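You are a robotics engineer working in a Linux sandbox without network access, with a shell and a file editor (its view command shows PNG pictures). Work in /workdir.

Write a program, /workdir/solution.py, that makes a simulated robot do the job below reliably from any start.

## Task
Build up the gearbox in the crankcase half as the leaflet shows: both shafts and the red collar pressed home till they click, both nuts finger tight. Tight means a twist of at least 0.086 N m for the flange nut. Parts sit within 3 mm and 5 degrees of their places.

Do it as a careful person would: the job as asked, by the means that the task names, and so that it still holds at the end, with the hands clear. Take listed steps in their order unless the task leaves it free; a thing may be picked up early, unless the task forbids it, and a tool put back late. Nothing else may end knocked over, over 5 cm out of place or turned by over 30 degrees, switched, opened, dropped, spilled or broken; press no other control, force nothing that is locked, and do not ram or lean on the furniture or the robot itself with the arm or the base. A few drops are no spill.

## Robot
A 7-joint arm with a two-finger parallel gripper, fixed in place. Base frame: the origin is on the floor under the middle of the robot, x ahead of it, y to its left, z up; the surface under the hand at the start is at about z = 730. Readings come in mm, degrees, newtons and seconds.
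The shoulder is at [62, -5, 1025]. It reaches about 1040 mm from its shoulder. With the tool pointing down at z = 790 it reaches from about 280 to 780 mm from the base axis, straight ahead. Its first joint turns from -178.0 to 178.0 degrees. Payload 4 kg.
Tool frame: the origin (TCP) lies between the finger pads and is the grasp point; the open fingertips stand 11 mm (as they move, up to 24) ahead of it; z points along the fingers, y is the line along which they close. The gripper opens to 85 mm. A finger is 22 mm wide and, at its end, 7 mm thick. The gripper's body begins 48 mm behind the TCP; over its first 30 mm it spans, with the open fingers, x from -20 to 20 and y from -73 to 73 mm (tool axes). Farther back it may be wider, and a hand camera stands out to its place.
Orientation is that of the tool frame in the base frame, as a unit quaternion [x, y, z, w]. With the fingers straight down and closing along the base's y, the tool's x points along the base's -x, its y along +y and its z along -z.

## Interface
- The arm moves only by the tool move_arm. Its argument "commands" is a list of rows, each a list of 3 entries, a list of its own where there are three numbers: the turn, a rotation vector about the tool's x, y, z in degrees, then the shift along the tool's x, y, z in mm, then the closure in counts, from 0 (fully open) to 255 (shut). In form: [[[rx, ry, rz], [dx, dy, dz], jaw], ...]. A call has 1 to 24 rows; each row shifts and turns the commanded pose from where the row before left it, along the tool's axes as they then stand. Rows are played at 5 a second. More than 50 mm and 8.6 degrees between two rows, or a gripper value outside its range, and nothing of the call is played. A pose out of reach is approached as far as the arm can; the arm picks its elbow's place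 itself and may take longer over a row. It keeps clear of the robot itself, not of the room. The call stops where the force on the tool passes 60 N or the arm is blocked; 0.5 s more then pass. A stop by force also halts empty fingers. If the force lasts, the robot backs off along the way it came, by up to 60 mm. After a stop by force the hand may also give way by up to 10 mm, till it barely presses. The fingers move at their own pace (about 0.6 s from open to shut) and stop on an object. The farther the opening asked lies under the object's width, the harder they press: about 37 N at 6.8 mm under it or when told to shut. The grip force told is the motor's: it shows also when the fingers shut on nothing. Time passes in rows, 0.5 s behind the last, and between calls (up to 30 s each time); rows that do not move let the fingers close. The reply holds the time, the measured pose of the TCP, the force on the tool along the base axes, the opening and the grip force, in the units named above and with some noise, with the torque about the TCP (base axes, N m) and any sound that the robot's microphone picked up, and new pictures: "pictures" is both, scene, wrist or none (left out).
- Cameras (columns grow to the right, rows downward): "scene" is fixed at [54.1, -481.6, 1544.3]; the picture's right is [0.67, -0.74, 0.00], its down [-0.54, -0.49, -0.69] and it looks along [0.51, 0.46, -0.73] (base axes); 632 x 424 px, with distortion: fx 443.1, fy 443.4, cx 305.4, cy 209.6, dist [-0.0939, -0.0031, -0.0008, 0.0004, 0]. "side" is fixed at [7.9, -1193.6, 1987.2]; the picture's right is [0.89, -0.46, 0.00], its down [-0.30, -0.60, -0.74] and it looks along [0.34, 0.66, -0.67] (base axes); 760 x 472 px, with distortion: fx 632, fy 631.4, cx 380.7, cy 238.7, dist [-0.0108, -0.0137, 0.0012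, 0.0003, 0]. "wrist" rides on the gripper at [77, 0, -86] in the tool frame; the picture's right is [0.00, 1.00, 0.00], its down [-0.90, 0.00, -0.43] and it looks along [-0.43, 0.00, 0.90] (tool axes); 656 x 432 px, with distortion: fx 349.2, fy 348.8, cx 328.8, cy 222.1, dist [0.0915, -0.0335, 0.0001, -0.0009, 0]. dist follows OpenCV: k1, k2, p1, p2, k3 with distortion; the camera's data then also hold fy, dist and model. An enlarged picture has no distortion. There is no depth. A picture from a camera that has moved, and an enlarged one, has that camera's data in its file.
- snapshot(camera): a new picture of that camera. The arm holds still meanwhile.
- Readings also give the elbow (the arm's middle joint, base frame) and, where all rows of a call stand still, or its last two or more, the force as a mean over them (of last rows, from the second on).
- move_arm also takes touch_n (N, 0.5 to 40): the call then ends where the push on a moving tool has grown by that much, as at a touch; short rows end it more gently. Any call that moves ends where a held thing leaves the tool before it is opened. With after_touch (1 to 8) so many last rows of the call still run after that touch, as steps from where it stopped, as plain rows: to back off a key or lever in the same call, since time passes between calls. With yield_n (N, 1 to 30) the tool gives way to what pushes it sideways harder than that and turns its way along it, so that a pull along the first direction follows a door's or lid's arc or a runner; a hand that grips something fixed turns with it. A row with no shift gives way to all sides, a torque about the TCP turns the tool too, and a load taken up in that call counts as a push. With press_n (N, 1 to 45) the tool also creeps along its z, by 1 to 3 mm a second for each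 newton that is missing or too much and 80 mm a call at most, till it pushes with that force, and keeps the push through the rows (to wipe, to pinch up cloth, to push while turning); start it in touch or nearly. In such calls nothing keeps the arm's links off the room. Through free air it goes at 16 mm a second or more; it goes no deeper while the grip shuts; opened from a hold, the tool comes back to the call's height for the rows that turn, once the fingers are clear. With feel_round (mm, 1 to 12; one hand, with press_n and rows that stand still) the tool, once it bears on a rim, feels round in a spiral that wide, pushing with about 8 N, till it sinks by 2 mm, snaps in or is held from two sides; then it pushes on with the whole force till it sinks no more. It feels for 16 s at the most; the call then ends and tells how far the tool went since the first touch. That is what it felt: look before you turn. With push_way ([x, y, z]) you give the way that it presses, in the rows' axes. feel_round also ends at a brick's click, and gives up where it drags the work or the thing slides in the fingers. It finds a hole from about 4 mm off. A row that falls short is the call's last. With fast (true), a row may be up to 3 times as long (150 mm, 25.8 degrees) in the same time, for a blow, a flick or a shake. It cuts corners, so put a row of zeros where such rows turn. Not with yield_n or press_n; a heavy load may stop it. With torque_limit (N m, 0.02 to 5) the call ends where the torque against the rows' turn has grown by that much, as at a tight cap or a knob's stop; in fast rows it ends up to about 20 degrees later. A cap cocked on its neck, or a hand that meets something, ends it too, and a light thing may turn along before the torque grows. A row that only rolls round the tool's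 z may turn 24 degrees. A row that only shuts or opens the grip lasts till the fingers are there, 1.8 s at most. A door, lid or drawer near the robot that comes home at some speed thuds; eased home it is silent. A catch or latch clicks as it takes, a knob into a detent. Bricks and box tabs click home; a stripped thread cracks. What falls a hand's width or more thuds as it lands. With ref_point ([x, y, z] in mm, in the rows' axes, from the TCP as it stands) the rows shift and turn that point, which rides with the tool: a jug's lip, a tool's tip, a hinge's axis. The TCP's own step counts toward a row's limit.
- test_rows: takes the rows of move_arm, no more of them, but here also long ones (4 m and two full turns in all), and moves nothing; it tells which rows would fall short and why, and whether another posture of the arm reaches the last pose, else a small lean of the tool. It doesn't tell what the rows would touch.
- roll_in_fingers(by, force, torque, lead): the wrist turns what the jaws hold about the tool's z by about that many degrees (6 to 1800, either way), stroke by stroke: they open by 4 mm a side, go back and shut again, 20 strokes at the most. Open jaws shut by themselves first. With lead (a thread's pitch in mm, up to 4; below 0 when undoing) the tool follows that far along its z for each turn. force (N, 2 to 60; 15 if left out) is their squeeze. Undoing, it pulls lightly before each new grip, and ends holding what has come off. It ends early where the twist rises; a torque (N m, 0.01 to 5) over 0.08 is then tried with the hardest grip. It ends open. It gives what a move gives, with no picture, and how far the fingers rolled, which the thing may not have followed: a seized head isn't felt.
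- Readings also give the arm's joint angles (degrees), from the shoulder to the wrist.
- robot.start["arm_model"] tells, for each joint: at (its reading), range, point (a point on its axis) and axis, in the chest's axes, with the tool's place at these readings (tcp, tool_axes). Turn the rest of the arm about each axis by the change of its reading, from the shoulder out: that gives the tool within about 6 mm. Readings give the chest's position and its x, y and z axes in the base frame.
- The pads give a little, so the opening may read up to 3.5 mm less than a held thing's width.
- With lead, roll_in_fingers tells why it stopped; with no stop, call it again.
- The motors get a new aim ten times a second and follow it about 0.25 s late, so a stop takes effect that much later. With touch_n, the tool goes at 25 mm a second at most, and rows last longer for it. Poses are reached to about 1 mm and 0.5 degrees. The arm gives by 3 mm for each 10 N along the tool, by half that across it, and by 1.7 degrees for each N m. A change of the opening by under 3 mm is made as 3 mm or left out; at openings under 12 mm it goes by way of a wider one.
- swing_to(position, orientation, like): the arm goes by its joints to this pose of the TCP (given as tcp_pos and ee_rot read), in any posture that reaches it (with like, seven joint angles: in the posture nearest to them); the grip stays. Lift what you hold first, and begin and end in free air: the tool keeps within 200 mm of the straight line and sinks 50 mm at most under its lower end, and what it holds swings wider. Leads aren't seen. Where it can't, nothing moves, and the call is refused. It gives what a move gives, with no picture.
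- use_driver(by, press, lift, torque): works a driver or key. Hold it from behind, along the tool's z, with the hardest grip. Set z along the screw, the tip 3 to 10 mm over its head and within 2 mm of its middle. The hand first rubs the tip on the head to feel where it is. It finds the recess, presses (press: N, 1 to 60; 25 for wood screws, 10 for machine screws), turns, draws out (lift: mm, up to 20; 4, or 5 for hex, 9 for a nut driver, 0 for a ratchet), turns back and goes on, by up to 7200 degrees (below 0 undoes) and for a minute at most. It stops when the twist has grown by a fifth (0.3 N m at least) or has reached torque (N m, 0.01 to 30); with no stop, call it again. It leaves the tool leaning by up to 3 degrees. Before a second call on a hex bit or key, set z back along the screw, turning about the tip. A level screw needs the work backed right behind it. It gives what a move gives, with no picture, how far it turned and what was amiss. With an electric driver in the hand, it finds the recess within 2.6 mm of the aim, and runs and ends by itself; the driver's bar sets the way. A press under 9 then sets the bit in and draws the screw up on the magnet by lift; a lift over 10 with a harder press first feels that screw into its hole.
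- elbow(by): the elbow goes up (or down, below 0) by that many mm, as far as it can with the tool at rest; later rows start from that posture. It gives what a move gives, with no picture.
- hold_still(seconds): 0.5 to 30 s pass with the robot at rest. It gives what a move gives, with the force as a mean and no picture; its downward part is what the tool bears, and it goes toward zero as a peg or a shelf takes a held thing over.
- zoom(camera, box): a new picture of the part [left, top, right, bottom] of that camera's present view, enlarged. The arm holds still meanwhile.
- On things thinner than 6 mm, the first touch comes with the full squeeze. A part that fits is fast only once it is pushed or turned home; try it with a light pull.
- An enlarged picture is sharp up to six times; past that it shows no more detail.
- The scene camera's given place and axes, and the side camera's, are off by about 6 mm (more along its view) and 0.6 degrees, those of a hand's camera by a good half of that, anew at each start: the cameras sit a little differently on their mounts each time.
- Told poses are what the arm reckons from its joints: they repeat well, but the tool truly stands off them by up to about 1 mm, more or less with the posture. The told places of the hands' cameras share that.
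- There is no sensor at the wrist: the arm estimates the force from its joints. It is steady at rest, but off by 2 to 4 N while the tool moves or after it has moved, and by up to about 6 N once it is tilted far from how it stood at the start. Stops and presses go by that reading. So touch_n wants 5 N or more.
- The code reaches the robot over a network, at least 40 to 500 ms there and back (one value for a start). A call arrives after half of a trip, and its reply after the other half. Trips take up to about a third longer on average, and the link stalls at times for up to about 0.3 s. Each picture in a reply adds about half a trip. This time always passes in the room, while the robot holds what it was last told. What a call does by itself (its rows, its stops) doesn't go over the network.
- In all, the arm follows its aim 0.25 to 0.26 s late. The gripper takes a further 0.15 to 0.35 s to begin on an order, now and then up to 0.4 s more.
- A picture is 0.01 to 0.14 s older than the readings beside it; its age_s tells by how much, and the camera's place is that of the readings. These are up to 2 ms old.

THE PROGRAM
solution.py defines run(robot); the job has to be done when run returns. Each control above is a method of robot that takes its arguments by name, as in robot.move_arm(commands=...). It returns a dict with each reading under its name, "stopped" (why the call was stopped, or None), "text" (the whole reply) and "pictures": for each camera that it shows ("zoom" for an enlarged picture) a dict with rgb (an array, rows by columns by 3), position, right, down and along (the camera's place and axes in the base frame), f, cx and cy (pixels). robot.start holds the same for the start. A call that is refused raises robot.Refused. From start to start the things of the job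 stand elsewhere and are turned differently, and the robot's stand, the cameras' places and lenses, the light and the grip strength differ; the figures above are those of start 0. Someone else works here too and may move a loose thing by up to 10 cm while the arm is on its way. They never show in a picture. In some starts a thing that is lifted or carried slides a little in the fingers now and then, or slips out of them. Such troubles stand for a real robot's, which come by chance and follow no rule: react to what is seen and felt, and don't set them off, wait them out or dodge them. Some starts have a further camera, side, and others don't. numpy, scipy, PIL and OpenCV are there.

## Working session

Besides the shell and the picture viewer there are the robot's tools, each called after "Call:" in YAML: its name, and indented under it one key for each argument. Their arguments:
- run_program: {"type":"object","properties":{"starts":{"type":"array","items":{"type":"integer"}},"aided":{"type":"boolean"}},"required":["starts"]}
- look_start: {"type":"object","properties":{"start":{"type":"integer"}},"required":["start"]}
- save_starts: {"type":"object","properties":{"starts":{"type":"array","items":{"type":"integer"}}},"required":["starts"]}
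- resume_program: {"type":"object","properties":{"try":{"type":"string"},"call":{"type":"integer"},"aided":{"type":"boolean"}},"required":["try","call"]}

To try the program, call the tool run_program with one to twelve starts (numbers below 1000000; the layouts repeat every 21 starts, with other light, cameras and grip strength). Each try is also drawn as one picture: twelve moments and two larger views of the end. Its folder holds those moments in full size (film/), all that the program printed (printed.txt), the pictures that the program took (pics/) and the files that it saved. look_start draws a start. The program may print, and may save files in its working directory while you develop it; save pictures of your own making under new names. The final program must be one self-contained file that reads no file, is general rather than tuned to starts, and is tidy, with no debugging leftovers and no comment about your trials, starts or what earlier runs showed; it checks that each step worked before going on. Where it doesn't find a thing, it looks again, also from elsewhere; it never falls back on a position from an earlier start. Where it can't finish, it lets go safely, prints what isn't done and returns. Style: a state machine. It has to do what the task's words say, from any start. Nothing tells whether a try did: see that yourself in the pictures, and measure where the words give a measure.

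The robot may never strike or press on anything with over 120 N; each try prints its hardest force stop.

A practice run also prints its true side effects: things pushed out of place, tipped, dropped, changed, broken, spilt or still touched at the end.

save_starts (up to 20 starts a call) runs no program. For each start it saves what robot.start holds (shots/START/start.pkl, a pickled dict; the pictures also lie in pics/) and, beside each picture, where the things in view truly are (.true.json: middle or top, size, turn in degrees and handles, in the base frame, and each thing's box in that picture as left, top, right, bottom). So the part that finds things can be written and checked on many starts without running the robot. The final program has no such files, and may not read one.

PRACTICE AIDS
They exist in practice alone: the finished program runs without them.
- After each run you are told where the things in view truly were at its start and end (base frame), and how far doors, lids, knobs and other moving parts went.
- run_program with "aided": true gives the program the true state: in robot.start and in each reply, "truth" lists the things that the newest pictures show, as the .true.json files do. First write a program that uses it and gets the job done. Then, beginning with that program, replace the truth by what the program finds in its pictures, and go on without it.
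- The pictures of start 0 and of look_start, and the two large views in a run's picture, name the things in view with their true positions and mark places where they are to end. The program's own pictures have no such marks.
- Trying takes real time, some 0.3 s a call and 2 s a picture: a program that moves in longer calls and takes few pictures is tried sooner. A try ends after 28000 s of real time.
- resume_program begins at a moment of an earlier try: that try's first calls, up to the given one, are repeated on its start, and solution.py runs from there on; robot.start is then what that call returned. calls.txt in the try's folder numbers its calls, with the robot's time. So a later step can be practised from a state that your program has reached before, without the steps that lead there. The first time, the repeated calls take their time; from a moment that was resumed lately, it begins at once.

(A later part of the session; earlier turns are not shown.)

Call:
run_program:
  starts: [52,53,54,55,56,57,58,59]

```text
start 52: the program ran to its end; ended at 1607 s after 699 calls; force stops 0; side effects: none; picture: runs/024_start52/film.png
truly, at the start (base frame, mm): crankcase half middle [638.0, 8.0, 787.0], turned -91.0 degrees; red ringed bright gear middle [494.0, -305.0, 736.0], turned 166.0 degrees; red ringed dark gear middle [341.0, 210.0, 736.0], turned -32.0 degrees; yellow ringed bright gear middle [661.0, 298.0, 736.0], turned 103.0 degrees; yellow ringed dark gear middle [490.0, -154.0, 736.0], turned 152.0 degrees; green ringed bright gear middle [613.0, -297.0, 736.0], turned -70.0 degrees; green ringed dark gear middle [526.0, 220.0, 736.0], turned 83.0 degrees; blue ringed bright gear middle [475.0, 30.0, 736.0], turned 124.0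 degrees; blue ringed dark gear middle [558.0, -385.0, 736.0], turned 46.0 degrees; small bronze spacer middle [467.0, -70.0, 735.0], turned 82.0 degrees; large bronze spacer middle [503.0, 152.0, 735.0], turned -174.0 degrees; distance tube middle [594.0, 199.0, 757.0], turned -30.0 degrees; distance tube middle [412.0, -223.0, 757.0], turned 61.0 degrees; bearing bridge middle [810.0, -23.0, 735.0], turned -85.0 degrees; black oil seal middle [679.0, -369.0, 734.0], turned 176.0 degrees; front sprocket middle [764.0, -217.0, 735.0], turned -172.0 degrees
truly, at the end (base frame, mm): crankcase half middle [635.0, 7.0, 787.0], turned -90.0 degrees; red ringed bright gear middle [635.0, 28.0, 768.0], turned 178.0 degrees; red ringed dark gear middle [635.0, -14.0, 768.0], turned 26.0 degrees; yellow ringed bright gear middle [635.0, 28.0, 780.0], turned 59.0 degrees; yellow ringed dark gear middle [635.0, -14.0, 780.0], turned -120.0 degrees; green ringed bright gear middle [635.0, 28.0, 792.0], turned -130.0 degrees; green ringed dark gear middle [634.0, -14.0, 792.0], turned -180.0 degrees; blue ringed bright gear middle [635.0, 28.0, 804.0], turned -41.0 degrees; blue ringed dark gear middle [634.0, -14.0, 804.0], turned 152.0 degrees; small bronze spacer middle [635.0, 28.0, 815.0], turned -71.0 degrees; large bronze spacer middle [635.0, -14.0, 815.0], turned -102.0 degrees; distance tube middle [635.0, 91.0, 793.0], turned -136.0 degrees; distance tube middle [635.0, -75.0, 793.0], turned -76.0 degrees; bearing bridge middle [635.0, 7.0, 826.0], turned -90.0 degrees; black oil seal middle [635.0, -14.0, 835.0], turned -95.0 degrees; front sprocket middle [635.0, -15.0, 844.0], turned -99.0 degrees
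The dark shaft is in place: it clicked.
The bright shaft is in place: it clicked.
The red ringed bright gear is in place.
The red ringed dark gear is in place.
The yellow ringed bright gear is in place.
The yellow ringed dark gear is in place.
The green ringed bright gear is in place.
The green ringed dark gear is in place.
The blue ringed bright gear is in place.
The blue ringed dark gear is in place.
The distance tube is in place.
The distance tube is in place.
The small spacer is in place.
The large spacer is in place.
The bearing bridge is in place.
The oil seal is in place.
The flange nut is in place: it bears a twist of 0.18 N m.
The flange nut is in place: it bears a twist of 0.18 N m.
The front sprocket is in place.
The red collar is in place: it clicked.

start 53: the program ran to its end; ended at 1469 s after 667 calls; force stops 0; side effects: none; picture: runs/024_start53/film.png
truly, at the start (base frame, mm): crankcase half middle [620.0, 27.0, 787.0], turned -88.0 degrees; red ringed bright gear middle [515.0, 68.0, 736.0], turned 79.0 degrees; red ringed dark gear middle [862.0, 381.0, 736.0], turned 103.0 degrees; yellow ringed bright gear middle [744.0, 383.0, 736.0], turned -105.0 degrees; yellow ringed dark gear middle [817.0, 154.0, 736.0], turned 56.0 degrees; green ringed bright gear middle [620.0, -149.0, 736.0], turned -33.0 degrees; green ringed dark gear middle [414.0, 308.0, 736.0], turned 8.0 degrees; blue ringed bright gear middle [569.0, 182.0, 736.0], turned -99.0 degrees; blue ringed dark gear middle [478.0, 131.0, 736.0], turned 99.0 degrees; small bronze spacer middle [495.0, -315.0, 735.0], turned -141.0 degrees; large bronze spacer middle [524.0, 391.0, 735.0], turned -159.0 degrees; distance tube middle [495.0, 208.0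, 757.0], turned -146.0 degrees; distance tube middle [732.0, -101.0, 757.0], turned 151.0 degrees; bearing bridge middle [740.0, 50.0, 735.0], turned -90.0 degrees; black oil seal middle [490.0, -60.0, 734.0], turned 86.0 degrees; front sprocket middle [484.0, -131.0, 735.0], turned -13.0 degrees
truly, at the end (base frame, mm): crankcase half middle [619.0, 26.0, 787.0], turned -88.0 degrees; red ringed bright gear middle [619.0, 47.0, 768.0], turned 3.0 degrees; red ringed dark gear middle [620.0, 5.0, 768.0], turned 0.0 degrees; yellow ringed bright gear middle [619.0, 47.0, 780.0], turned 171.0 degrees; yellow ringed dark gear middle [620.0, 5.0, 780.0], turned 96.0 degrees; green ringed bright gear middle [619.0, 47.0, 792.0], turned -77.0 degrees; green ringed dark gear middle [619.0, 5.0, 792.0], turned 102.0 degrees; blue ringed bright gear middle [618.0, 47.0, 804.0], turned -132.0 degrees; blue ringed dark gear middle [620.0, 5.0, 804.0], turned -158.0 degrees; small bronze spacer middle [619.0, 47.0, 815.0], turned -93.0 degrees; large bronze spacer middle [620.0, 5.0, 815.0], turned -96.0 degrees; distance tube middle [617.0, 109.0, 793.0], turned 106.0 degrees; distance tube middle [622.0, -57.0, 793.0], turned -29.0 degrees; bearing bridge middle [619.0, 27.0, 826.0], turned -88.0 degrees; black oil seal middle [620.0, 6.0, 835.0], turned -107.0 degrees; front sprocket middle [619.0, 5.0, 844.0], turned -178.0 degrees
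The dark shaft is in place: it clicked.
The bright shaft is in place: it clicked.
The red ringed bright gear is in place.
The red ringed dark gear is in place.
The yellow ringed bright gear is in place.
The yellow ringed dark gear is in place.
The green ringed bright gear is in place.
The green ringed dark gear is in place.
The blue ringed bright gear is in place.
The blue ringed dark gear is in place.
The distance tube is in place.
The distance tube is in place.
The small spacer is in place.
The large spacer is in place.
The bearing bridge is in place.
The oil seal is in place.
The flange nut is in place: it bears a twist of 0.18 N m.
The flange nut is in place: it bears a twist of 0.18 N m.
The front sprocket is in place.
The red collar is in place: it clicked.

start 54: the program ran to its end; ended at 1529 s after 656 calls; force stops 0; side effects: none; picture: runs/024_start54/film.png
truly, at the start (base frame, mm): crankcase half middle [597.0, -66.0, 787.0], turned -180.0 degrees; red ringed bright gear middle [399.0, -324.0, 736.0], turned 149.0 degrees; red ringed dark gear middle [554.0, 309.0, 736.0], turned 13.0 degrees; yellow ringed bright gear middle [523.0, 121.0, 736.0], turned 39.0 degrees; yellow ringed dark gear middle [445.0, -254.0, 736.0], turned 91.0 degrees; green ringed bright gear middle [738.0, -219.0, 736.0], turned -177.0 degrees; green ringed dark gear middle [809.0, 105.0, 736.0], turned 171.0 degrees; blue ringed bright gear middle [649.0, 88.0, 736.0], turned -141.0 degrees; blue ringed dark gear middle [592.0, -196.0, 736.0], turned -141.0 degrees; small bronze spacer middle [770.0, -303.0, 735.0], turned 114.0 degrees; large bronze spacer middle [584.0, 97.0, 735.0], turned 174.0 degrees; distance tube middle [424.0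, 98.0, 757.0], turned 72.0 degrees; distance tube middle [560.0, -258.0, 757.0], turned 18.0 degrees; bearing bridge middle [788.0, -65.0, 735.0], turned -110.0 degrees; black oil seal middle [502.0, -372.0, 734.0], turned 103.0 degrees; front sprocket middle [717.0, -432.0, 735.0], turned -33.0 degrees
truly, at the end (base frame, mm): crankcase half middle [597.0, -66.0, 787.0], turned -180.0 degrees; red ringed bright gear middle [618.0, -66.0, 768.0], turned -143.0 degrees; red ringed dark gear middle [575.0, -67.0, 768.0], turned 14.0 degrees; yellow ringed bright gear middle [618.0, -66.0, 780.0], turned 24.0 degrees; yellow ringed dark gear middle [576.0, -66.0, 780.0], turned -132.0 degrees; green ringed bright gear middle [618.0, -66.0, 792.0], turned -128.0 degrees; green ringed dark gear middle [576.0, -66.0, 792.0], turned -172.0 degrees; blue ringed bright gear middle [618.0, -66.0, 804.0], turned -170.0 degrees; blue ringed dark gear middle [576.0, -66.0, 804.0], turned -166.0 degrees; small bronze spacer middle [618.0, -66.0, 815.0], turned 170.0 degrees; large bronze spacer middle [576.0, -67.0, 815.0], turned -157.0 degrees; distance tube middle [680.0, -66.0, 793.0], turned -137.0 degrees; distance tube middle [514.0, -67.0, 793.0], turned 76.0 degrees; bearing bridge middle [597.0, -66.0, 826.0], turned -180.0 degrees; black oil seal middle [576.0, -66.0, 835.0], turned -166.0 degrees; front sprocket middle [576.0, -67.0, 844.0], turned 27.0 degrees
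The dark shaft is in place: it clicked.
The bright shaft is in place: it clicked.
The red ringed bright gear is in place.
The red ringed dark gear is in place.
The yellow ringed bright gear is in place.
The yellow ringed dark gear is in place.
The green ringed bright gear is in place.
The green ringed dark gear is in place.
The blue ringed bright gear is in place.
The blue ringed dark gear is in place.
The distance tube is in place.
The distance tube is in place.
The small spacer is in place.
The large spacer is in place.
The bearing bridge is in place.
The oil seal is in place.
The flange nut is in place: it bears a twist of 0.18 N m.
The flange nut is in place: it bears a twist of 0.18 N m.
The front sprocket is in place.
The red collar is in place: it clicked.

start 55: the program ran to its end; ended at 1536 s after 703 calls; force stops 0; side effects: none; picture: runs/024_start55/film.png
truly, at the start (base frame, mm): crankcase half middle [623.0, -127.0, 787.0], turned -97.0 degrees; red ringed bright gear middle [486.0, -144.0, 736.0], turned -132.0 degrees; red ringed dark gear middle [411.0, 168.0, 736.0], turned 70.0 degrees; yellow ringed bright gear middle [427.0, -223.0, 736.0], turned -69.0 degrees; yellow ringed dark gear middle [774.0, -436.0, 736.0], turned 48.0 degrees; green ringed bright gear middle [648.0, -392.0, 736.0], turned 35.0 degrees; green ringed dark gear middle [791.0, 4.0, 736.0], turned -10.0 degrees; blue ringed bright gear middle [443.0, -27.0, 736.0], turned -12.0 degrees; blue ringed dark gear middle [415.0, -376.0, 736.0], turned -10.0 degrees; small bronze spacer middle [479.0, -322.0, 735.0], turned 61.0 degrees; large bronze spacer middle [571.0, 25.0, 735.0], turned -161.0 degrees; distance tube middle [550.0, 177.0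, 757.0], turned -169.0 degrees; distance tube middle [668.0, -321.0, 757.0], turned 22.0 degrees; bearing bridge middle [765.0, -162.0, 735.0], turned 95.0 degrees; black oil seal middle [495.0, -424.0, 734.0], turned -178.0 degrees; front sprocket middle [661.0, -477.0, 735.0], turned -58.0 degrees
truly, at the end (base frame, mm): crankcase half middle [623.0, -128.0, 787.0], turned -98.0 degrees; red ringed bright gear middle [626.0, -106.0, 768.0], turned -112.0 degrees; red ringed dark gear middle [620.0, -149.0, 768.0], turned 109.0 degrees; yellow ringed bright gear middle [626.0, -107.0, 780.0], turned -4.0 degrees; yellow ringed dark gear middle [620.0, -149.0, 780.0], turned 141.0 degrees; green ringed bright gear middle [626.0, -107.0, 792.0], turned 24.0 degrees; green ringed dark gear middle [620.0, -149.0, 792.0], turned 58.0 degrees; blue ringed bright gear middle [626.0, -107.0, 804.0], turned -94.0 degrees; blue ringed dark gear middle [620.0, -148.0, 804.0], turned 149.0 degrees; small bronze spacer middle [625.0, -107.0, 815.0], turned 82.0 degrees; large bronze spacer middle [620.0, -148.0, 815.0], turned -34.0 degrees; distance tube middle [633.0, -45.0, 793.0], turned 90.0 degrees; distance tube middle [612.0, -210.0, 793.0], turned -135.0 degrees; bearing bridge middle [623.0, -127.0, 826.0], turned -98.0 degrees; black oil seal middle [620.0, -148.0, 835.0], turned -66.0 degrees; front sprocket middle [621.0, -148.0, 844.0], turned 38.0 degrees
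The dark shaft is in place: it clicked.
The bright shaft is in place: it clicked.
The red ringed bright gear is in place.
The red ringed dark gear is in place.
The yellow ringed bright gear is in place.
The yellow ringed dark gear is in place.
The green ringed bright gear is in place.
The green ringed dark gear is in place.
The blue ringed bright gear is in place.
The blue ringed dark gear is in place.
The distance tube is in place.
The distance tube is in place.
The small spacer is in place.
The large spacer is in place.
The bearing bridge is in place.
The oil seal is in place.
The flange nut is in place: it bears a twist of 0.18 N m.
The flange nut is in place: it bears a twist of 0.18 N m.
The front sprocket is in place.
The red collar is in place: it clicked.

start 56: the program ran to its end; ended at 1586 s after 709 calls; force stops 0; side effects: none; picture: runs/024_start56/film.png
truly, at the start (base frame, mm): crankcase half middle [617.0, 49.0, 787.0], turned -92.0 degrees; red ringed bright gear middle [435.0, -225.0, 736.0], turned 8.0 degrees; red ringed dark gear middle [801.0, 430.0, 736.0], turned 26.0 degrees; yellow ringed bright gear middle [355.0, 198.0, 736.0], turned 77.0 degrees; yellow ringed dark gear middle [433.0, 87.0, 736.0], turned 173.0 degrees; green ringed bright gear middle [484.0, -65.0, 736.0], turned 80.0 degrees; green ringed dark gear middle [446.0, 192.0, 736.0], turned -89.0 degrees; blue ringed bright gear middle [559.0, 212.0, 736.0], turned -159.0 degrees; blue ringed dark gear middle [521.0, -234.0, 736.0], turned 25.0 degrees; small bronze spacer middle [681.0, -203.0, 735.0], turned 25.0 degrees; large bronze spacer middle [560.0, 347.0, 735.0], turned 168.0 degrees; distance tube middle [661.0, 228.0, 757.0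], turned 81.0 degrees; distance tube middle [753.0, -150.0, 757.0], turned 141.0 degrees; bearing bridge middle [756.0, 7.0, 735.0], turned -95.0 degrees; black oil seal middle [513.0, -324.0, 734.0], turned -172.0 degrees; front sprocket middle [573.0, -144.0, 735.0], turned 7.0 degrees
truly, at the end (base frame, mm): crankcase half middle [617.0, 48.0, 787.0], turned -92.0 degrees; red ringed bright gear middle [618.0, 70.0, 768.0], turned 37.0 degrees; red ringed dark gear middle [616.0, 27.0, 768.0], turned 68.0 degrees; yellow ringed bright gear middle [618.0, 69.0, 780.0], turned -48.0 degrees; yellow ringed dark gear middle [617.0, 27.0, 780.0], turned -109.0 degrees; green ringed bright gear middle [618.0, 69.0, 792.0], turned 121.0 degrees; green ringed dark gear middle [616.0, 27.0, 792.0], turned -117.0 degrees; blue ringed bright gear middle [618.0, 70.0, 804.0], turned 153.0 degrees; blue ringed dark gear middle [616.0, 27.0, 804.0], turned -150.0 degrees; small bronze spacer middle [618.0, 70.0, 815.0], turned 24.0 degrees; large bronze spacer middle [616.0, 27.0, 815.0], turned -166.0 degrees; distance tube middle [621.0, 131.0, 793.0], turned 21.0 degrees; distance tube middle [614.0, -34.0, 793.0], turned -130.0 degrees; bearing bridge middle [617.0, 49.0, 826.0], turned -92.0 degrees; black oil seal middle [617.0, 28.0, 835.0], turned -38.0 degrees; front sprocket middle [616.0, 28.0, 844.0], turned 139.0 degrees
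The dark shaft is in place: it clicked.
The bright shaft is in place: it clicked.
The red ringed bright gear is in place.
The red ringed dark gear is in place.
The yellow ringed bright gear is in place.
The yellow ringed dark gear is in place.
The green ringed bright gear is in place.
The green ringed dark gear is in place.
The blue ringed bright gear is in place.
The blue ringed dark gear is in place.
The distance tube is in place.
The distance tube is in place.
The small spacer is in place.
The large spacer is in place.
The bearing bridge is in place.
The oil seal is in place.
The flange nut is in place: it bears a twist of 0.18 N m.
The flange nut is in place: it bears a twist of 0.18 N m.
The front sprocket is in place.
The red collar is in place: it clicked.

start 57: the program ran to its end; ended at 1541 s after 694 calls; force stops 0; side effects: none; picture: runs/024_start57/film.png
truly, at the start (base frame, mm): crankcase half middle [601.0, 15.0, 787.0], turned -85.0 degrees; red ringed bright gear middle [807.0, -329.0, 736.0], turned -111.0 degrees; red ringed dark gear middle [373.0, 397.0, 736.0], turned 26.0 degrees; yellow ringed bright gear middle [525.0, 243.0, 736.0], turned 70.0 degrees; yellow ringed dark gear middle [816.0, 21.0, 736.0], turned -104.0 degrees; green ringed bright gear middle [449.0, -33.0, 736.0], turned 77.0 degrees; green ringed dark gear middle [630.0, 409.0, 736.0], turned -77.0 degrees; blue ringed bright gear middle [784.0, 205.0, 736.0], turned -9.0 degrees; blue ringed dark gear middle [483.0, 98.0, 736.0], turned 52.0 degrees; small bronze spacer middle [566.0, -148.0, 735.0], turned -153.0 degrees; large bronze spacer middle [405.0, 223.0, 735.0], turned -120.0 degrees; distance tube middle [731.0, 336.0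, 757.0], turned -96.0 degrees; distance tube middle [717.0, -194.0, 757.0], turned 82.0 degrees; bearing bridge middle [740.0, 50.0, 735.0], turned -90.0 degrees; black oil seal middle [487.0, -201.0, 734.0], turned 60.0 degrees; front sprocket middle [764.0, -104.0, 735.0], turned -47.0 degrees
truly, at the end (base frame, mm): crankcase half middle [598.0, 15.0, 787.0], turned -87.0 degrees; red ringed bright gear middle [596.0, 37.0, 768.0], turned -158.0 degrees; red ringed dark gear middle [599.0, -6.0, 768.0], turned 85.0 degrees; yellow ringed bright gear middle [597.0, 36.0, 780.0], turned 13.0 degrees; yellow ringed dark gear middle [599.0, -5.0, 780.0], turned -39.0 degrees; green ringed bright gear middle [596.0, 37.0, 792.0], turned 141.0 degrees; green ringed dark gear middle [599.0, -6.0, 792.0], turned 76.0 degrees; blue ringed bright gear middle [597.0, 37.0, 804.0], turned -78.0 degrees; blue ringed dark gear middle [598.0, -6.0, 804.0], turned -152.0 degrees; small bronze spacer middle [596.0, 36.0, 815.0], turned -118.0 degrees; large bronze spacer middle [599.0, -6.0, 815.0], turned 167.0 degrees; distance tube middle [593.0, 98.0, 793.0], turned 145.0 degrees; distance tube middle [603.0, -67.0, 793.0], turned -94.0 degrees; bearing bridge middle [598.0, 16.0, 826.0], turned -86.0 degrees; black oil seal middle [599.0, -5.0, 835.0], turned -105.0 degrees; front sprocket middle [599.0, -5.0, 844.0], turned 30.0 degrees
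The dark shaft is in place: it clicked.
The bright shaft is in place: it clicked.
The red ringed bright gear is in place.
The red ringed dark gear is in place.
The yellow ringed bright gear is in place.
The yellow ringed dark gear is in place.
The green ringed bright gear is in place.
The green ringed dark gear is in place.
The blue ringed bright gear is in place.
The blue ringed dark gear is in place.
The distance tube is in place.
The distance tube is in place.
The small spacer is in place.
The large spacer is in place.
The bearing bridge is in place.
The oil seal is in place.
The flange nut is in place: it bears a twist of 0.18 N m.
The flange nut is in place: it bears a twist of 0.18 N m.
The front sprocket is in place.
The red collar is in place: it clicked.

start 58: the program ran to its end; ended at 1805 s after 692 calls; force stops 0; side effects: none; picture: runs/024_start58/film.png
truly, at the start (base frame, mm): crankcase half middle [587.0, -33.0, 787.0], turned -88.0 degrees; red ringed bright gear middle [596.0, -276.0, 736.0], turned -154.0 degrees; red ringed dark gear middle [820.0, 264.0, 736.0], turned 72.0 degrees; yellow ringed bright gear middle [575.0, 304.0, 736.0], turned 93.0 degrees; yellow ringed dark gear middle [713.0, -158.0, 736.0], turned -81.0 degrees; green ringed bright gear middle [804.0, -315.0, 736.0], turned -105.0 degrees; green ringed dark gear middle [451.0, 14.0, 736.0], turned -33.0 degrees; blue ringed bright gear middle [474.0, 231.0, 736.0], turned -47.0 degrees; blue ringed dark gear middle [624.0, -196.0, 736.0], turned 40.0 degrees; small bronze spacer middle [568.0, -195.0, 735.0], turned 39.0 degrees; large bronze spacer middle [796.0, 391.0, 735.0], turned 4.0 degrees; distance tube middle [447.0, 146.0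, 757.0], turned 7.0 degrees; distance tube middle [476.0, -185.0, 757.0], turned -12.0 degrees; bearing bridge middle [766.0, -11.0, 735.0], turned -94.0 degrees; black oil seal middle [699.0, -425.0, 734.0], turned -134.0 degrees; front sprocket middle [383.0, -251.0, 735.0], turned 147.0 degrees
truly, at the end (base frame, mm): crankcase half middle [583.0, -34.0, 787.0], turned -87.0 degrees; red ringed bright gear middle [583.0, -13.0, 768.0], turned 123.0 degrees; red ringed dark gear middle [585.0, -54.0, 768.0], turned 136.0 degrees; yellow ringed bright gear middle [582.0, -12.0, 780.0], turned 5.0 degrees; yellow ringed dark gear middle [585.0, -55.0, 780.0], turned 54.0 degrees; green ringed bright gear middle [583.0, -12.0, 792.0], turned -150.0 degrees; green ringed dark gear middle [584.0, -55.0, 792.0], turned 155.0 degrees; blue ringed bright gear middle [583.0, -13.0, 804.0], turned -104.0 degrees; blue ringed dark gear middle [584.0, -55.0, 804.0], turned 180.0 degrees; small bronze spacer middle [583.0, -13.0, 815.0], turned 56.0 degrees; distance tube middle [588.0, -116.0, 793.0], turned 156.0 degrees; distance tube middle [579.0, 50.0, 793.0], turned 31.0 degrees; bearing bridge middle [583.0, -34.0, 826.0], turned -87.0 degrees; black oil seal middle [585.0, -55.0, 835.0], turned -41.0 degrees; front sprocket middle [585.0, -55.0, 844.0], turned -13.0 degrees; bright input shaft middle [582.0, -13.0, 790.0], turned -132.0 degrees
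The dark shaft is in place: it clicked.
The bright shaft is in place: it clicked.
The red ringed bright gear is in place.
The red ringed dark gear is in place.
The yellow ringed bright gear is in place.
The yellow ringed dark gear is in place.
The green ringed bright gear is in place.
The green ringed dark gear is in place.
The blue ringed bright gear is in place.
The blue ringed dark gear is in place.
The distance tube is in place.
The distance tube is in place.
The small spacer is in place.
The large spacer is in place.
The bearing bridge is in place.
The oil seal is in place.
The flange nut is in place: it bears a twist of 0.18 N m.
The flange nut is in place: it bears a twist of 0.18 N m.
The front sprocket is in place.
The red collar is in place: it clicked.

start 59: the program ran to its end; ended at 1548 s after 706 calls; force stops 0; side effects: none; picture: runs/024_start59/film.png
truly, at the start (base frame, mm): crankcase half middle [648.0, -24.0, 787.0], turned -86.0 degrees; red ringed bright gear middle [625.0, -204.0, 736.0], turned -7.0 degrees; red ringed dark gear middle [551.0, 277.0, 736.0], turned -114.0 degrees; yellow ringed bright gear middle [435.0, 242.0, 736.0], turned -175.0 degrees; yellow ringed dark gear middle [497.0, -71.0, 736.0], turned -160.0 degrees; green ringed bright gear middle [689.0, -223.0, 736.0], turned 139.0 degrees; green ringed dark gear middle [794.0, 253.0, 736.0], turned 22.0 degrees; blue ringed bright gear middle [488.0, 19.0, 736.0], turned 178.0 degrees; blue ringed dark gear middle [376.0, 58.0, 736.0], turned -54.0 degrees; small bronze spacer middle [442.0, -142.0, 735.0], turned 95.0 degrees; large bronze spacer middle [633.0, 179.0, 735.0], turned 79.0 degrees; distance tube middle [719.0, 359.0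, 757.0], turned -59.0 degrees; distance tube middle [727.0, -353.0, 757.0], turned 0.0 degrees; bearing bridge middle [797.0, -99.0, 735.0], turned -75.0 degrees; black oil seal middle [675.0, -295.0, 734.0], turned -103.0 degrees; front sprocket middle [408.0, -310.0, 735.0], turned -10.0 degrees
truly, at the end (base frame, mm): crankcase half middle [648.0, -24.0, 787.0], turned -86.0 degrees; red ringed bright gear middle [646.0, -3.0, 768.0], turned -63.0 degrees; red ringed dark gear middle [649.0, -45.0, 768.0], turned -92.0 degrees; yellow ringed bright gear middle [646.0, -3.0, 780.0], turned 95.0 degrees; yellow ringed dark gear middle [649.0, -45.0, 780.0], turned -81.0 degrees; green ringed bright gear middle [646.0, -3.0, 792.0], turned 145.0 degrees; green ringed dark gear middle [649.0, -44.0, 792.0], turned 89.0 degrees; blue ringed bright gear middle [646.0, -3.0, 804.0], turned -147.0 degrees; blue ringed dark gear middle [649.0, -45.0, 804.0], turned 26.0 degrees; small bronze spacer middle [646.0, -3.0, 815.0], turned 158.0 degrees; large bronze spacer middle [649.0, -44.0, 815.0], turned 100.0 degrees; distance tube middle [642.0, 59.0, 793.0], turned -175.0 degrees; distance tube middle [654.0, -106.0, 793.0], turned 124.0 degrees; bearing bridge middle [647.0, -24.0, 826.0], turned -86.0 degrees; black oil seal middle [649.0, -45.0, 835.0], turned 64.0 degrees; front sprocket middle [648.0, -45.0, 844.0], turned 171.0 degrees
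The dark shaft is in place: it clicked.
The bright shaft is in place: it clicked.
The red ringed bright gear is in place.
The red ringed dark gear is in place.
The yellow ringed bright gear is in place.
The yellow ringed dark gear is in place.
The green ringed bright gear is in place.
The green ringed dark gear is in place.
The blue ringed bright gear is in place.
The blue ringed dark gear is in place.
The distance tube is in place.
The distance tube is in place.
The small spacer is in place.
The large spacer is in place.
The bearing bridge is in place.
The oil seal is in place.
The flange nut is in place: it bears a twist of 0.18 N m.
The flange nut is in place: it bears a twist of 0.18 N m.
The front sprocket is in place.
The red collar is in place: it clicked.
```

```bash
cd /workdir && ls && wc -l src/*.py solution.py && for s in 52 53 54 55 56 57 58 59; do echo "== $s"; python3 sm.py 024_start$s | sed -E 's/([A-Z]{3})[A-Z_]*@/\1@/g' | grep -E "RUM|UNB|SET|DRA|RAK|SUR|thud|None|CAR.*CAR|PRE.*PRE|MES.*MES" | cut -c1-500; done
```

```text
core.py
dev_drop.py
dev_log.py
dev_pack.py
dev_trace.py
dl.py
ed.py
lib0.py
lib1.py
lib2.py
meas.py
meas2.py
meas3.py
mk.py
mont.py
my
own.py
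pics
rect.py
replay.py
rl.py
runs
shots
sm.py
solution.py
src
src_v0
src_v1
src_v2
src_v3
src_v4
src_v5
start0
t1.py
t10.py
t11.py
t12.py
t13.py
t14.py
t15.py
t16.py
t17.py
t18.py
t19.py
t2.py
t20.py
t21.py
t22.py
t23.py
t24.py
t25.py
t26.py
t27.py
t28.py
t29.py
t3.py
t30.py
t31.py
t32.py
t33.py
t34.py
t35.py
t36.py
t37.py
t38.py
t39.py
t4.py
t40.py
t41.py
t42.py
t43.py
t44.py
t45.py
t46.py
t47.py
t48.py
t49.py
t5.py
t50.py
t51.py
t52.py
t53.py
t54.py
t55.py
t56.py
t57.py
t58.py
t59.py
t6.py
t60.py
t61.py
t62.py
t7.py
t8.py
t9.py
tl.py
tomo.py
x_hand.py
x_survey.py
    83 src/a_head.py
   201 src/b_shapes.py
   143 src/c_parts.py
   232 src/d_vision.py
   293 src/e_arm.py
   121 src/f_bench.py
   224 src/g_plan.py
   158 src/h_find.py
   592 src/i_job.py
  2106 solution.py
  4153 total
== 52
larg..0.0; bear..0.25; oil ..-0.75; flange nut t918: FIN@495 PIC@498 CAR@503 THR@507 CHE@514 level=6.5 TIG@519 CHE@527 UNB@531 CHE@532 level=3.5 TIG@535 CHE@544 UNB@548 CHE@549 level=0.0 TIG@552 CHE@562 level=-1.0 NEX@567
flange nut t1209: FIN@567 PIC@570 CAR@576 THR@580 CHE@587 level=7.25 TIG@592 CHE@604 UNB@608 CHE@609 level=3.75 TIG@612 CHE@618 UNB@622 CHE@623 level=1.25 TIG@626 CHE@632 level=-0.25 NEX@637
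== 53
larg..-0.75; bear..0.25; oil ..-1.0; flange nut t792: FIN@455 PIC@458 CAR@463 THR@467 CHE@473 level=6.25 TIG@478 CHE@484 UNB@488 CHE@489 level=2.25 TIG@492 CHE@499 UNB@503 CHE@504 level=-0.5 TIG@507 CHE@521 level=None level=-1.75 NEX@529
flange nut t1072: FIN@529 PIC@532 CAR@537 THR@541 CHE@549 level=5.25 TIG@554 CHE@564 UNB@568 CHE@569 level=1.75 TIG@572 CHE@584 UNB@588 CHE@589 level=0.0 TIG@592 CHE@602 level=-2.0 NEX@607
== 54
flange nut t821: FIN@447 PIC@450 CAR@455 THR@459 CHE@463 level=7.0 TIG@468 CHE@473 UNB@477 CHE@478 level=4.25 TIG@481 CHE@490 UNB@494 CHE@495 level=0.75 TIG@498 CHE@509 level=-0.25 NEX@514
flange nut t1115: FIN@514 PIC@517 CAR@522 THR@526 CHE@533 level=6.75 TIG@538 CHE@547 UNB@551 CHE@552 level=3.25 TIG@555 CHE@568 UNB@572 CHE@573 level=0.25 TIG@576 CHE@590 level=-0.5 NEX@595
== 55
flange nut t827: FIN@469 PIC@472 CAR@477 THR@481 CHE@488 level=7.25 TIG@493 CHE@501 level=7.25 TIG@506 CHE@519 UNB@523 CHE@524 level=4.5 TIG@527 CHE@538 UNB@542 CHE@543 level=1.25 TIG@546 CHE@560 level=-0.5 NEX@565
flange nut t1141: FIN@565 PIC@568 CAR@573 THR@577 CHE@583 level=6.5 TIG@588 CHE@600 UNB@604 CHE@605 level=3.0 TIG@608 CHE@614 UNB@618 CHE@619 level=0.5 TIG@622 CHE@636 level=-0.75 NEX@641
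== 56
flange nut t899: FIN@493 PIC@496 CAR@501 THR@505 CHE@512 level=7.0 TIG@517 CHE@528 UNB@532 CHE@533 level=4.0 TIG@536 CHE@545 UNB@549 CHE@550 level=0.25 TIG@553 CHE@564 level=-0.5 NEX@569
flange nut t1191: FIN@569 PIC@572 CAR@578 THR@582 CHE@585 level=6.5 TIG@590 CHE@603 UNB@607 CHE@608 level=3.5 TIG@611 CHE@622 UNB@626 CHE@627 level=0.25 TIG@630 CHE@642 level=-0.75 NEX@647
== 57
flange nut t857: FIN@477 PIC@480 CAR@485 THR@489 CHE@493 level=6.25 TIG@498 CHE@506 UNB@510 CHE@511 level=3.75 TIG@514 CHE@527 UNB@531 CHE@532 level=0.25 TIG@535 CHE@549 level=-0.25 NEX@554
flange nut t1151: FIN@554 PIC@557 CAR@562 THR@566 CHE@570 level=6.75 TIG@575 CHE@584 UNB@588 CHE@589 level=4.0 TIG@592 CHE@604 UNB@608 CHE@609 level=0.75 TIG@612 CHE@623 level=-0.5 NEX@628
== 58
larg..0.25; bear..0.25; oil ..0.0; flange nut t1047: FIN@486 PIC@489 CAR@494 THR@499 CHE@507 level=6.25 TIG@512 CHE@518 UNB@522 CHE@523 level=3.0 TIG@526 CHE@533 UNB@537 CHE@538 level=-0.5 TIG@541 CHE@551 level=-2.25 NEX@556
flange nut t1364: FIN@556 PIC@559 CAR@564 THR@568 CHE@572 level=6.5 TIG@577 CHE@584 UNB@588 CHE@589 level=3.25 TIG@592 CHE@602 UNB@606 CHE@607 level=0.75 TIG@610 CHE@620 level=-0.75 NEX@625
== 59
gree..-0.5; gree..0.75; blue..0.75; blue..0.25; dist..-1.0; dist..0.25; smal..-0.75; larg..-1.5; bear..0.0; oil ..-2.25; flange nut t865: FIN@492 PIC@495 CAR@501 THR@505 CHE@510 level=6.5 TIG@515 CHE@526 UNB@530 CHE@531 level=2.25 TIG@534 CHE@542 UNB@546 CHE@547 level=-0.25 TIG@550 CHE@558 level=-1.75 NEX@563
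flange nut t1143: FIN@563 PIC@566 CAR@573 THR@577 CHE@584 level=5.5 TIG@589 CHE@602 UNB@606 CHE@607 level=2.75 TIG@610 CHE@620 UNB@624 CHE@625 level=-0.25 TIG@628 CHE@636 level=-1.75 NEX@641
```

```bash
cd /workdir && cat src/a_head.py src/b_shapes.py src/c_parts.py
```

```text
"""Builds up the gearbox in the crankcase half, as a state machine guided by the hand camera.

Lengths are in mm, angles in degrees, forces in N. A pose is a 4 x 4 matrix. A part's frame has
its origin in the middle of its underside and its z along its bore.
"""
from collections import Counter
from dataclasses import dataclass, field, replace
from enum import Enum, auto
from functools import cached_property, lru_cache
from itertools import product

import cv2
import numpy as np
from scipy import ndimage
from scipy.optimize import least_squares
from scipy.spatial.transform import Rotation

TABLE = 730.0
UP = np.array([0.0, 0.0, 1.0])


# ---------------------------------------------------------------- geometry

def turn(x=0.0, y=0.0, z=0.0):
    """The rotation matrix of a rotation vector."""
    return Rotation.from_rotvec([x, y, z], degrees=True).as_matrix()


def turn_between(a, b):
    """The shortest rotation that takes direction a to direction b."""
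    return Rotation.align_vectors([b], [a])[0].as_matrix()


def pose_of(place=(0, 0, 0), axes=np.eye(3)):
    pose = np.eye(4)
    pose[:3, :3], pose[:3, 3] = axes, place
    return pose


def spun(step, end=360):
    return np.array([pose_of(axes=turn(z=spin)) for spin in range(0, end, step)])


def shifted(poses, by):
    poses = poses.copy()
    poses[..., :3, 3] += by
    return poses


def carry(pose, points):
    """Takes points from the frame of a pose, or of each of several, to the outer frame."""
    return np.atleast_2d(points) @ np.swapaxes(pose[..., :3, :3], -1, -2) + pose[..., None, :3, 3]


def unit(vectors):
    return vectors / (np.linalg.norm(vectors, axis=-1, keepdims=True) + 1e-12)


def angle_between(a, b):
    return np.degrees(np.arccos(np.clip(unit(a) @ unit(b), -1, 1)))


def heading(vector):
    return np.degrees(np.arctan2(vector[1], vector[0]))


def wrapped(angle, period=360):
    return (angle + period / 2) % period - period / 2


def at_height(points, z):
    return np.column_stack([points, np.full(len(points), z)])


def square_grid(half, step):
    line = np.arange(-(half // step), half // step + 1) * step
    return np.stack(np.meshgrid(line, line), -1).reshape(-1, 2)


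def ramp(value, zero, one):
    """Goes linearly from 0 to 1 as the value goes from the one limit to the other."""
    return np.clip((value - zero) / (one - zero), 0, 1)


# ---------------------------------------------------------------- shapes

@dataclass
class Circle:
    radius: float
    chamfer: float = 0.0
    centre: tuple = (0.0, 0.0)

    def distance(self, xy):
        return np.hypot(xy[..., 0] - self.centre[0], xy[..., 1] - self.centre[1]) - self.radius

    def trace(self, step):
        """Points along the contour and their outward normals."""
        angles = np.linspace(0, 2 * np.pi, max(int(6.3 * self.radius / step), 12), endpoint=False)
        normals = np.column_stack([np.cos(angles), np.sin(angles)])
        return self.centre + self.radius * normals, normals

    def flanks(self, eye):
        """Where an eye's lines of sight graze the contour."""
        towards = eye - self.centre
        if np.linalg.norm(towards) < 2 * self.radius:
            return []
        spread = np.degrees(np.arccos(self.radius / np.linalg.norm(towards)))
        return [self.centre + self.radius * turn(z=heading(towards) + side)[:2, 0] for side in (-spread, spread)]


@dataclass
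class Polygon:
    """A convex contour with both mirror symmetries, given by its corners in the first quadrant."""
    quarter: list
    chamfer: float = 0.0
    centre: tuple = (0.0, 0.0)

    def __post_init__(self):
        quarter = np.array(self.quarter, float)
        half = np.vstack([quarter, quarter[::-1] * [-1, 1]])
        corners = np.vstack([half, -half]) + self.centre
        sides = np.roll(corners, -1, axis=0) - corners
        real = np.linalg.norm(sides, axis=1) > 0
        self.corners, self.sides = corners[real], sides[real]
        self.normals = unit(self.sides[:, ::-1] * [1, -1])

    def distance(self, xy):
        return (xy @ self.normals.T - np.sum(self.corners * self.normals, axis=1)).max(axis=-1)

    def trace(self, step):
        counts = np.maximum(np.linalg.norm(self.sides, axis=1) // step, 2).astype(int)
        points = [corner + np.outer((np.arange(count) + 0.5) / count, side)
                  for corner, side, count in zip(self.corners, self.sides, counts)]
        return np.vstack(points), np.repeat(self.normals, counts, axis=0)

    def flanks(self, eye):
        """The corners between the sides that face an eye and those that do not."""
        facing = np.sum((eye - self.corners) * self.normals, axis=1) > 0
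        return self.corners[facing != np.roll(facing, 1)]


@dataclass
class Solid:
    """An upright prism of one colour, with holes through it."""
    colour: str
    bottom: float
    top: float
    outline: object
    holes: list = field(default_factory=list)

    def moved(self, x, z):
        outline, *holes = (replace(contour, centre=(contour.centre[0] + x, contour.centre[1]))
                           for contour, _ in self.contours())
        return Solid(self.colour, self.bottom + z, self.top + z, outline, holes)

    def contours(self):
        return [(self.outline, 1)] + [(hole, -1) for hole in self.holes]

    def depth(self, points):
        """How far points lie inside the solid; below zero for those outside."""
        from_end = np.minimum(points[..., 2] - self.bottom, self.top - points[..., 2])
        depth = from_end
        for contour, sign in self.contours():
            from_wall = -sign * contour.distance(points[..., :2])
            depth = np.minimum(depth, np.minimum(from_wall, from_wall + from_end - contour.chamfer))
        return depth

    def edges(self, step):
        """Rows of a point on an edge and the edge's direction there."""
        rows = []
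        for contour, sign in self.contours():
            points, normals = contour.trace(step)
            along = at_height(normals[:, ::-1] * [-1, 1], 0)
            cut = contour.chamfer
            for z, inward in ((self.top, -1), (self.bottom, 1)):
                rows.append(np.hstack([at_height(points, z + inward * cut), along]))
                if cut:
                    rows.append(np.hstack([at_height(points - sign * cut * normals, z), along]))
        return np.vstack(rows)

    def surface(self, step):
        """Rows of a point on the solid's ends or outer wall and the normal there."""
        rim, normals = self.outline.trace(step)
        grid = rim.mean(axis=0) + square_grid(np.ptp(rim, axis=0).max() / 2, step)
        grid = grid[self.depth(at_height(grid, (self.bottom + self.top) / 2)) > 0.5]
        rows = [np.hstack([at_height(grid, z), np.tile(sign * UP, (len(grid), 1))])
                for z, sign in ((self.top, 1), (self.bottom, -1))]
        rows += [np.hstack([at_height(rim, z), at_height(normals, 0)])
                 for z in np.arange(self.bottom + 1, self.top - 0.5, 2 * step)]
        return np.vstack(rows)


class Shape:
    """The model of a thing: solids whose edges and colours show, and teeth that only take up room."""

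    def __init__(self, *solids, teeth=(), step=1.0):
        self.solids, self.teeth, self.step = solids, teeth, step
        self.height = max(solid.top for solid in solids)
        self.centre = UP * self.height / 2
        self.body = np.vstack([solid.surface(step)[:, :3] for solid in (*solids, *teeth)])
        self.radius = np.linalg.norm(self.body[:, :2], axis=1).max()
        self.slender, self.flat = self.height > 3 * self.radius, self.height < 0.78 * self.radius

    def joined(self, other, x, z):
        """This shape with another one set in it."""
        return Shape(*self.solids, *(solid.moved(x, z) for solid in other.solids),
                     teeth=(*self.teeth, *(solid.moved(x, z) for solid in other.teeth)), step=self.step)

    def depth(self, points):
        return np.max([solid.depth(points) for solid in (*self.solids, *self.teeth)], axis=0)

    @cached_property
    def core(self):
        """Points well inside the thing."""
        points = np.random.default_rng(0).uniform(self.body.min(axis=0), self.body.max(axis=0), (3000, 3))
        return points[self.depth(points) > 0.6]

    @cached_property
    def edges(self):
        rows = np.unique(np.vstack([solid.edges(self.step) for solid in self.solids]).round(3), axis=0)
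        return rows[self.depth(rows[:, :3]) < 0.05]

    @cached_property
    def surfaces(self):
        rows = {}
        for solid in self.solids:
            rows.setdefault(solid.colour, []).append(solid.surface(self.step))
        for solid in self.teeth:
            surface = solid.surface(self.step)
            rows[solid.colour].append(surface[surface[:, 5] == 0])
        return {colour: np.vstack(parts) for colour, parts in rows.items()}

    def flanks(self, eye):
        """The outlines that walls, and teeth seen from the side, show to an eye, as rows like the edges."""
        rows = [np.empty((0, 6))]
        if abs(unit(eye - self.centre)[2]) < 0.3:
            rows += [solid.edges(self.step) for solid in self.teeth]
        for solid in self.solids:
            if solid.top - solid.bottom > 7:
                levels = np.arange(solid.bottom + 1, solid.top - 1, self.step)
                rows += [[[*xy, level, *UP] for level in levels] for xy in solid.outline.flanks(eye[:2])]
        return np.vstack(rows)

    def in_sight(self, points, eye):
        """Which points the thing itself does not hide from an eye given in its frame."""
        reach = np.geomspace(0.5, 2 * max(self.height, self.radius), 14)
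        probes = points[:, None] + unit(eye - points)[:, None] * reach[:, None]
        return self.depth(probes).max(axis=1) < 0.04

    def surround(self, eye, count):
        """Points that an eye sees 3 mm outside the thing's outline."""
        body = thinned(self.body, 3000)
        depth_axes = turn_between(UP, eye - self.centre)
        seen = (body - eye) @ depth_axes
        flat = seen[:, :2] / -seen[:, 2:]
        points = []
        for direction in Circle(count).trace(6.3)[1]:
            points.append(body[np.argmax(flat @ direction)] + 3 * depth_axes[:, :2] @ direction)
        return np.array(points)


def thinned(rows, most):
    return rows[np.random.default_rng(0).permutation(len(rows))[:most]]


class Aspect:
    """What an eye, given in a shape's frame, sees of the shape."""

    def __init__(self, shape, eye, most, in_frame=None):
        def visible(rows, most):
            rows = thinned(rows[in_frame(rows[:, :3])] if in_frame else rows, 4 * most)
            return rows[shape.in_sight(rows[:, :3], eye)][:most]

        self.edges = visible(np.vstack([shape.edges, shape.flanks(eye)]), most)
        self.surround = shape.surround(eye, 16)
        self.patches = {}
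        for colour, rows in shape.surfaces.items():
            facing = np.sum(unit(eye - rows[:, :3]) * rows[:, 3:], axis=1)
            for least in (0.6, 0.15):
                points = visible(rows[facing > least], max(most // 6, 16))[:, :3]
                if len(points) > 4:
                    self.patches[colour] = points
                    break



# ---------------------------------------------------------------- the gearbox

BRIGHT, DARK, STUDS = -21, 21, (-83, 83)    # where the shafts and the studs stand along the case
BORES = {"grey": 6.35, "dark": 7.85}        # of what goes on the shaft of that steel


@dataclass(eq=False)
class Part:
    name: str
    shape: Shape
    width: float                # between the pads
    hold: tuple                 # the stretch of its side, from the underside up, that the pads may take
    bore: float = 0.0           # the diameter of the hole in its middle
    reversible: bool = True     # it fits either way up


def ring(name, colour, bore, radius, height, hold_from=0):
    shape = Shape(Solid(colour, 0, height, Circle(radius, 1), [Circle(bore, 1)]))
    return Part(name, shape, 2 * radius, (hold_from, height), 2 * bore)


def gear(colour, steel, hub, band, root, tip):
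    solids = [Solid(steel, 0, 12, Circle(hub, 1), [Circle(BORES[steel], 1)]),
              Solid(colour, 0.9, 11.1, Circle(band), [Circle(hub)])]
    if root > band + 1:
        solids.append(Solid(steel, 1, 11, Circle(root), [Circle(band)]))
    shape = Shape(*solids, teeth=[Solid(steel, 1, 11, Circle(tip), [Circle(root)])], step=1.3)
    name = f"{colour} ringed {'dark' if steel == 'dark' else 'bright'} gear"
    return Part(name, shape, 2 * tip, (1, 11), 2 * BORES[steel])


def shaft(name, steel, radius, shoulder, length):
    shape = Shape(Solid(steel, 0, length, Circle(radius, 1.2)),
                  Solid(steel, 10, 16, Circle(shoulder, 0.5), [Circle(radius)]))
    return Part(name, shape, 2 * radius, (length - 30, length), reversible=False)


def bearing(x, bottom, top, *radii):
    bore, inner, outer, rim = (Circle(radius, 0, (x, 0)) for radius in radii)
    return [Solid("grey", bottom, top, inner, [bore]), Solid("red", bottom, top, outer, [inner]),
            Solid("grey", bottom, top, rim, [outer])]


def crankcase():
    hollow, floor = Polygon([(101.6, 35.8), (65.8, 60)]), 14
    solids = [Solid("grey", 0, 30.2, Polygon([(107.6, 39.6), (68, 65.9)]), [hollow]), Solid("grey", 0, floor, hollow),
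              *bearing(BRIGHT, floor, 25.9, 6.2, 9.3, 13.6, 20.4), *bearing(DARK, floor, 25.9, 7.6, 10.4, 14, 20.4)]
    for corner in Polygon([(101.5, 37), (65.6, 60.8)]).corners:
        solids.append(Solid("grey", 0, 30.2, Circle(6.6, 0, corner)))
    for x in STUDS:
        solids += [Solid("grey", floor, 36, Circle(10.8, 0, (x, 0))), Solid("grey", 36, 114, Circle(4, 1, (x, 0)))]
    return Shape(*solids, step=1.8)


def bridge():
    holes = [Circle(radius, 0, (x, 0)) for radius, x in zip((4.6, 4.6, 13.6, 17.6), (*STUDS, BRIGHT, DARK))]
    shape = Shape(Solid("grey", 0, 10, Polygon([(97, 12.8), (45, 23)]), holes),
                  *bearing(BRIGHT, 0, 10, 6.35, 8.6, 12, 13.6), *bearing(DARK, 0, 10, 7.85, 10.9, 15.3, 17.6), step=1.5)
    return Part("bearing bridge", shape, 46, (0, 10))


def sprocket():
    shape = Shape(Solid("brass", 0, 10, Circle(13.9, 1), [Circle(7.85, 1)]),
                  Solid("brass", 1.5, 8.5, Circle(22.1), [Circle(13.9)]),
                  teeth=[Solid("brass", 1.5, 8.5, Circle(29), [Circle(22.1)])], step=1.3)
    return Part("front sprocket", shape, 57, (1.5, 8.5), 15.7)


def flange_nut():
    shape = Shape(Solid("bronze", 1, 2.3, Circle(8.5, 0.4), [Circle(4.3)]),
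                  Solid("bronze", 2.3, 12, Polygon([(7.5, 0), (3.75, 6.5)]), [Circle(4.3)]), step=0.7)
    return Part("flange nut", shape, 14, (4, 12), 8.6, reversible=False)


CASE = crankcase()
BLOCK = Shape(Solid("wood", 0, 22, Polygon([(60, 25)])), step=1.5)
SOCKETS = [pose_of([x, 0, 12]) for x in (-32, 32)]      # where the shafts stand in the block
DARK_SHAFT, BRIGHT_SHAFT = SHAFTS = (shaft("dark shaft", "dark", 7.5, 11.5, 114),
                                     shaft("bright shaft", "grey", 6, 10, 88))
GEARS = [(gear("red", "grey", 8.85, 11.3, 11.5, 15.5), gear("red", "dark", 15.85, 20.35, 25.45, 29.5)),
         (gear("yellow", "grey", 11.85, 14.35, 14.5, 18.5), gear("yellow", "dark", 15.85, 20.35, 22.45, 26.5)),
         (gear("green", "grey", 14.35, 17.25, 17.5, 21.5), gear("green", "dark", 15.85, 19.3, 19.5, 23.5)),
         (gear("blue", "grey", 14.35, 18.85, 21.45, 25.5), gear("blue", "dark", 12.8, 15.3, 15.5, 19.5))]
MATES = {dark: bright for bright, dark in GEARS}
SMALL_SPACER = ring("small spacer", "bronze", 6.35, 9.5, 10)
LARGE_SPACER = ring("large spacer", "bronze", 7.85, 13, 10)
TUBE = ring("distance tube", "grey", 4.5, 10.5, 55, hold_from=28)
SEAL = ring("oil seal", "dark", 7.85, 15, 8)
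COLLAR = ring("red collar", "red", 7.85, 12.5, 10)
BRIDGE, SPROCKET, NUT = bridge(), sprocket(), flange_nut()
LOOKALIKES = [(SMALL_SPACER, LARGE_SPACER, NUT), (COLLAR, GEARS[0][0]), *GEARS]


@dataclass(eq=False)
class Step:
    """A part and its place in the case. Heights are those of its underside over the table."""
    part: Part
    x: float
    mouth: float        # where it meets its shaft, stud or bore
    seat: float         # where it ends
    travel: float = 0   # the last of the way, for which it has to be pressed or screwed

    def pose(self, height, spin=0.0):
        return pose_of([self.x, 0, height], turn(z=spin))


def leaflet():
    tops = {BRIGHT: 104, DARK: 130, STUDS[0]: 114, STUDS[1]: 114}

    def onto(x, part, seat, travel=0.0):
        return Step(part, x, tops[x], seat, travel)

    return [Step(DARK_SHAFT, DARK, 25.9, 16, 1.2), Step(BRIGHT_SHAFT, BRIGHT, 25.9, 16, 1.2),
            *(onto(x, part, 32 + 12 * level)
              for level, pair in enumerate(GEARS) for x, part in zip((BRIGHT, DARK), pair)),
            *(onto(x, TUBE, 36) for x in STUDS), onto(BRIGHT, SMALL_SPACER, 80), onto(DARK, LARGE_SPACER, 80),
            Step(BRIDGE, 0, tops[DARK], 91),
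            onto(DARK, SEAL, 101), *(onto(x, NUT, 101, 7.3) for x in STUDS),
            onto(DARK, SPROCKET, 109),
            onto(DARK, COLLAR, 119, 1.3)]


def on_the_table(shape, axes):
    """The pose with these axes in which a shape touches the table at the origin's height."""
    return pose_of(-UP * (shape.body @ axes[2]).min(), axes)


def upside_down(shape, pose):
    return pose @ pose_of(2 * shape.centre, turn(x=180))


@lru_cache
def rests_of(part):
    """The ways in which a part lies still on the table: upright, on its side, upside down."""
    shape, rests = part.shape, [np.eye(4)]
    if part is not BRIDGE:
        sides = [on_the_table(shape, turn(y=tilt)) for tilt in np.arange(85, 99, 0.25)]
        rests.append(min(sides, key=lambda pose: carry(pose, shape.centre)[0, 2]))
    if part is NUT:
        rests.append(upside_down(shape, np.eye(4)))
    return rests
```

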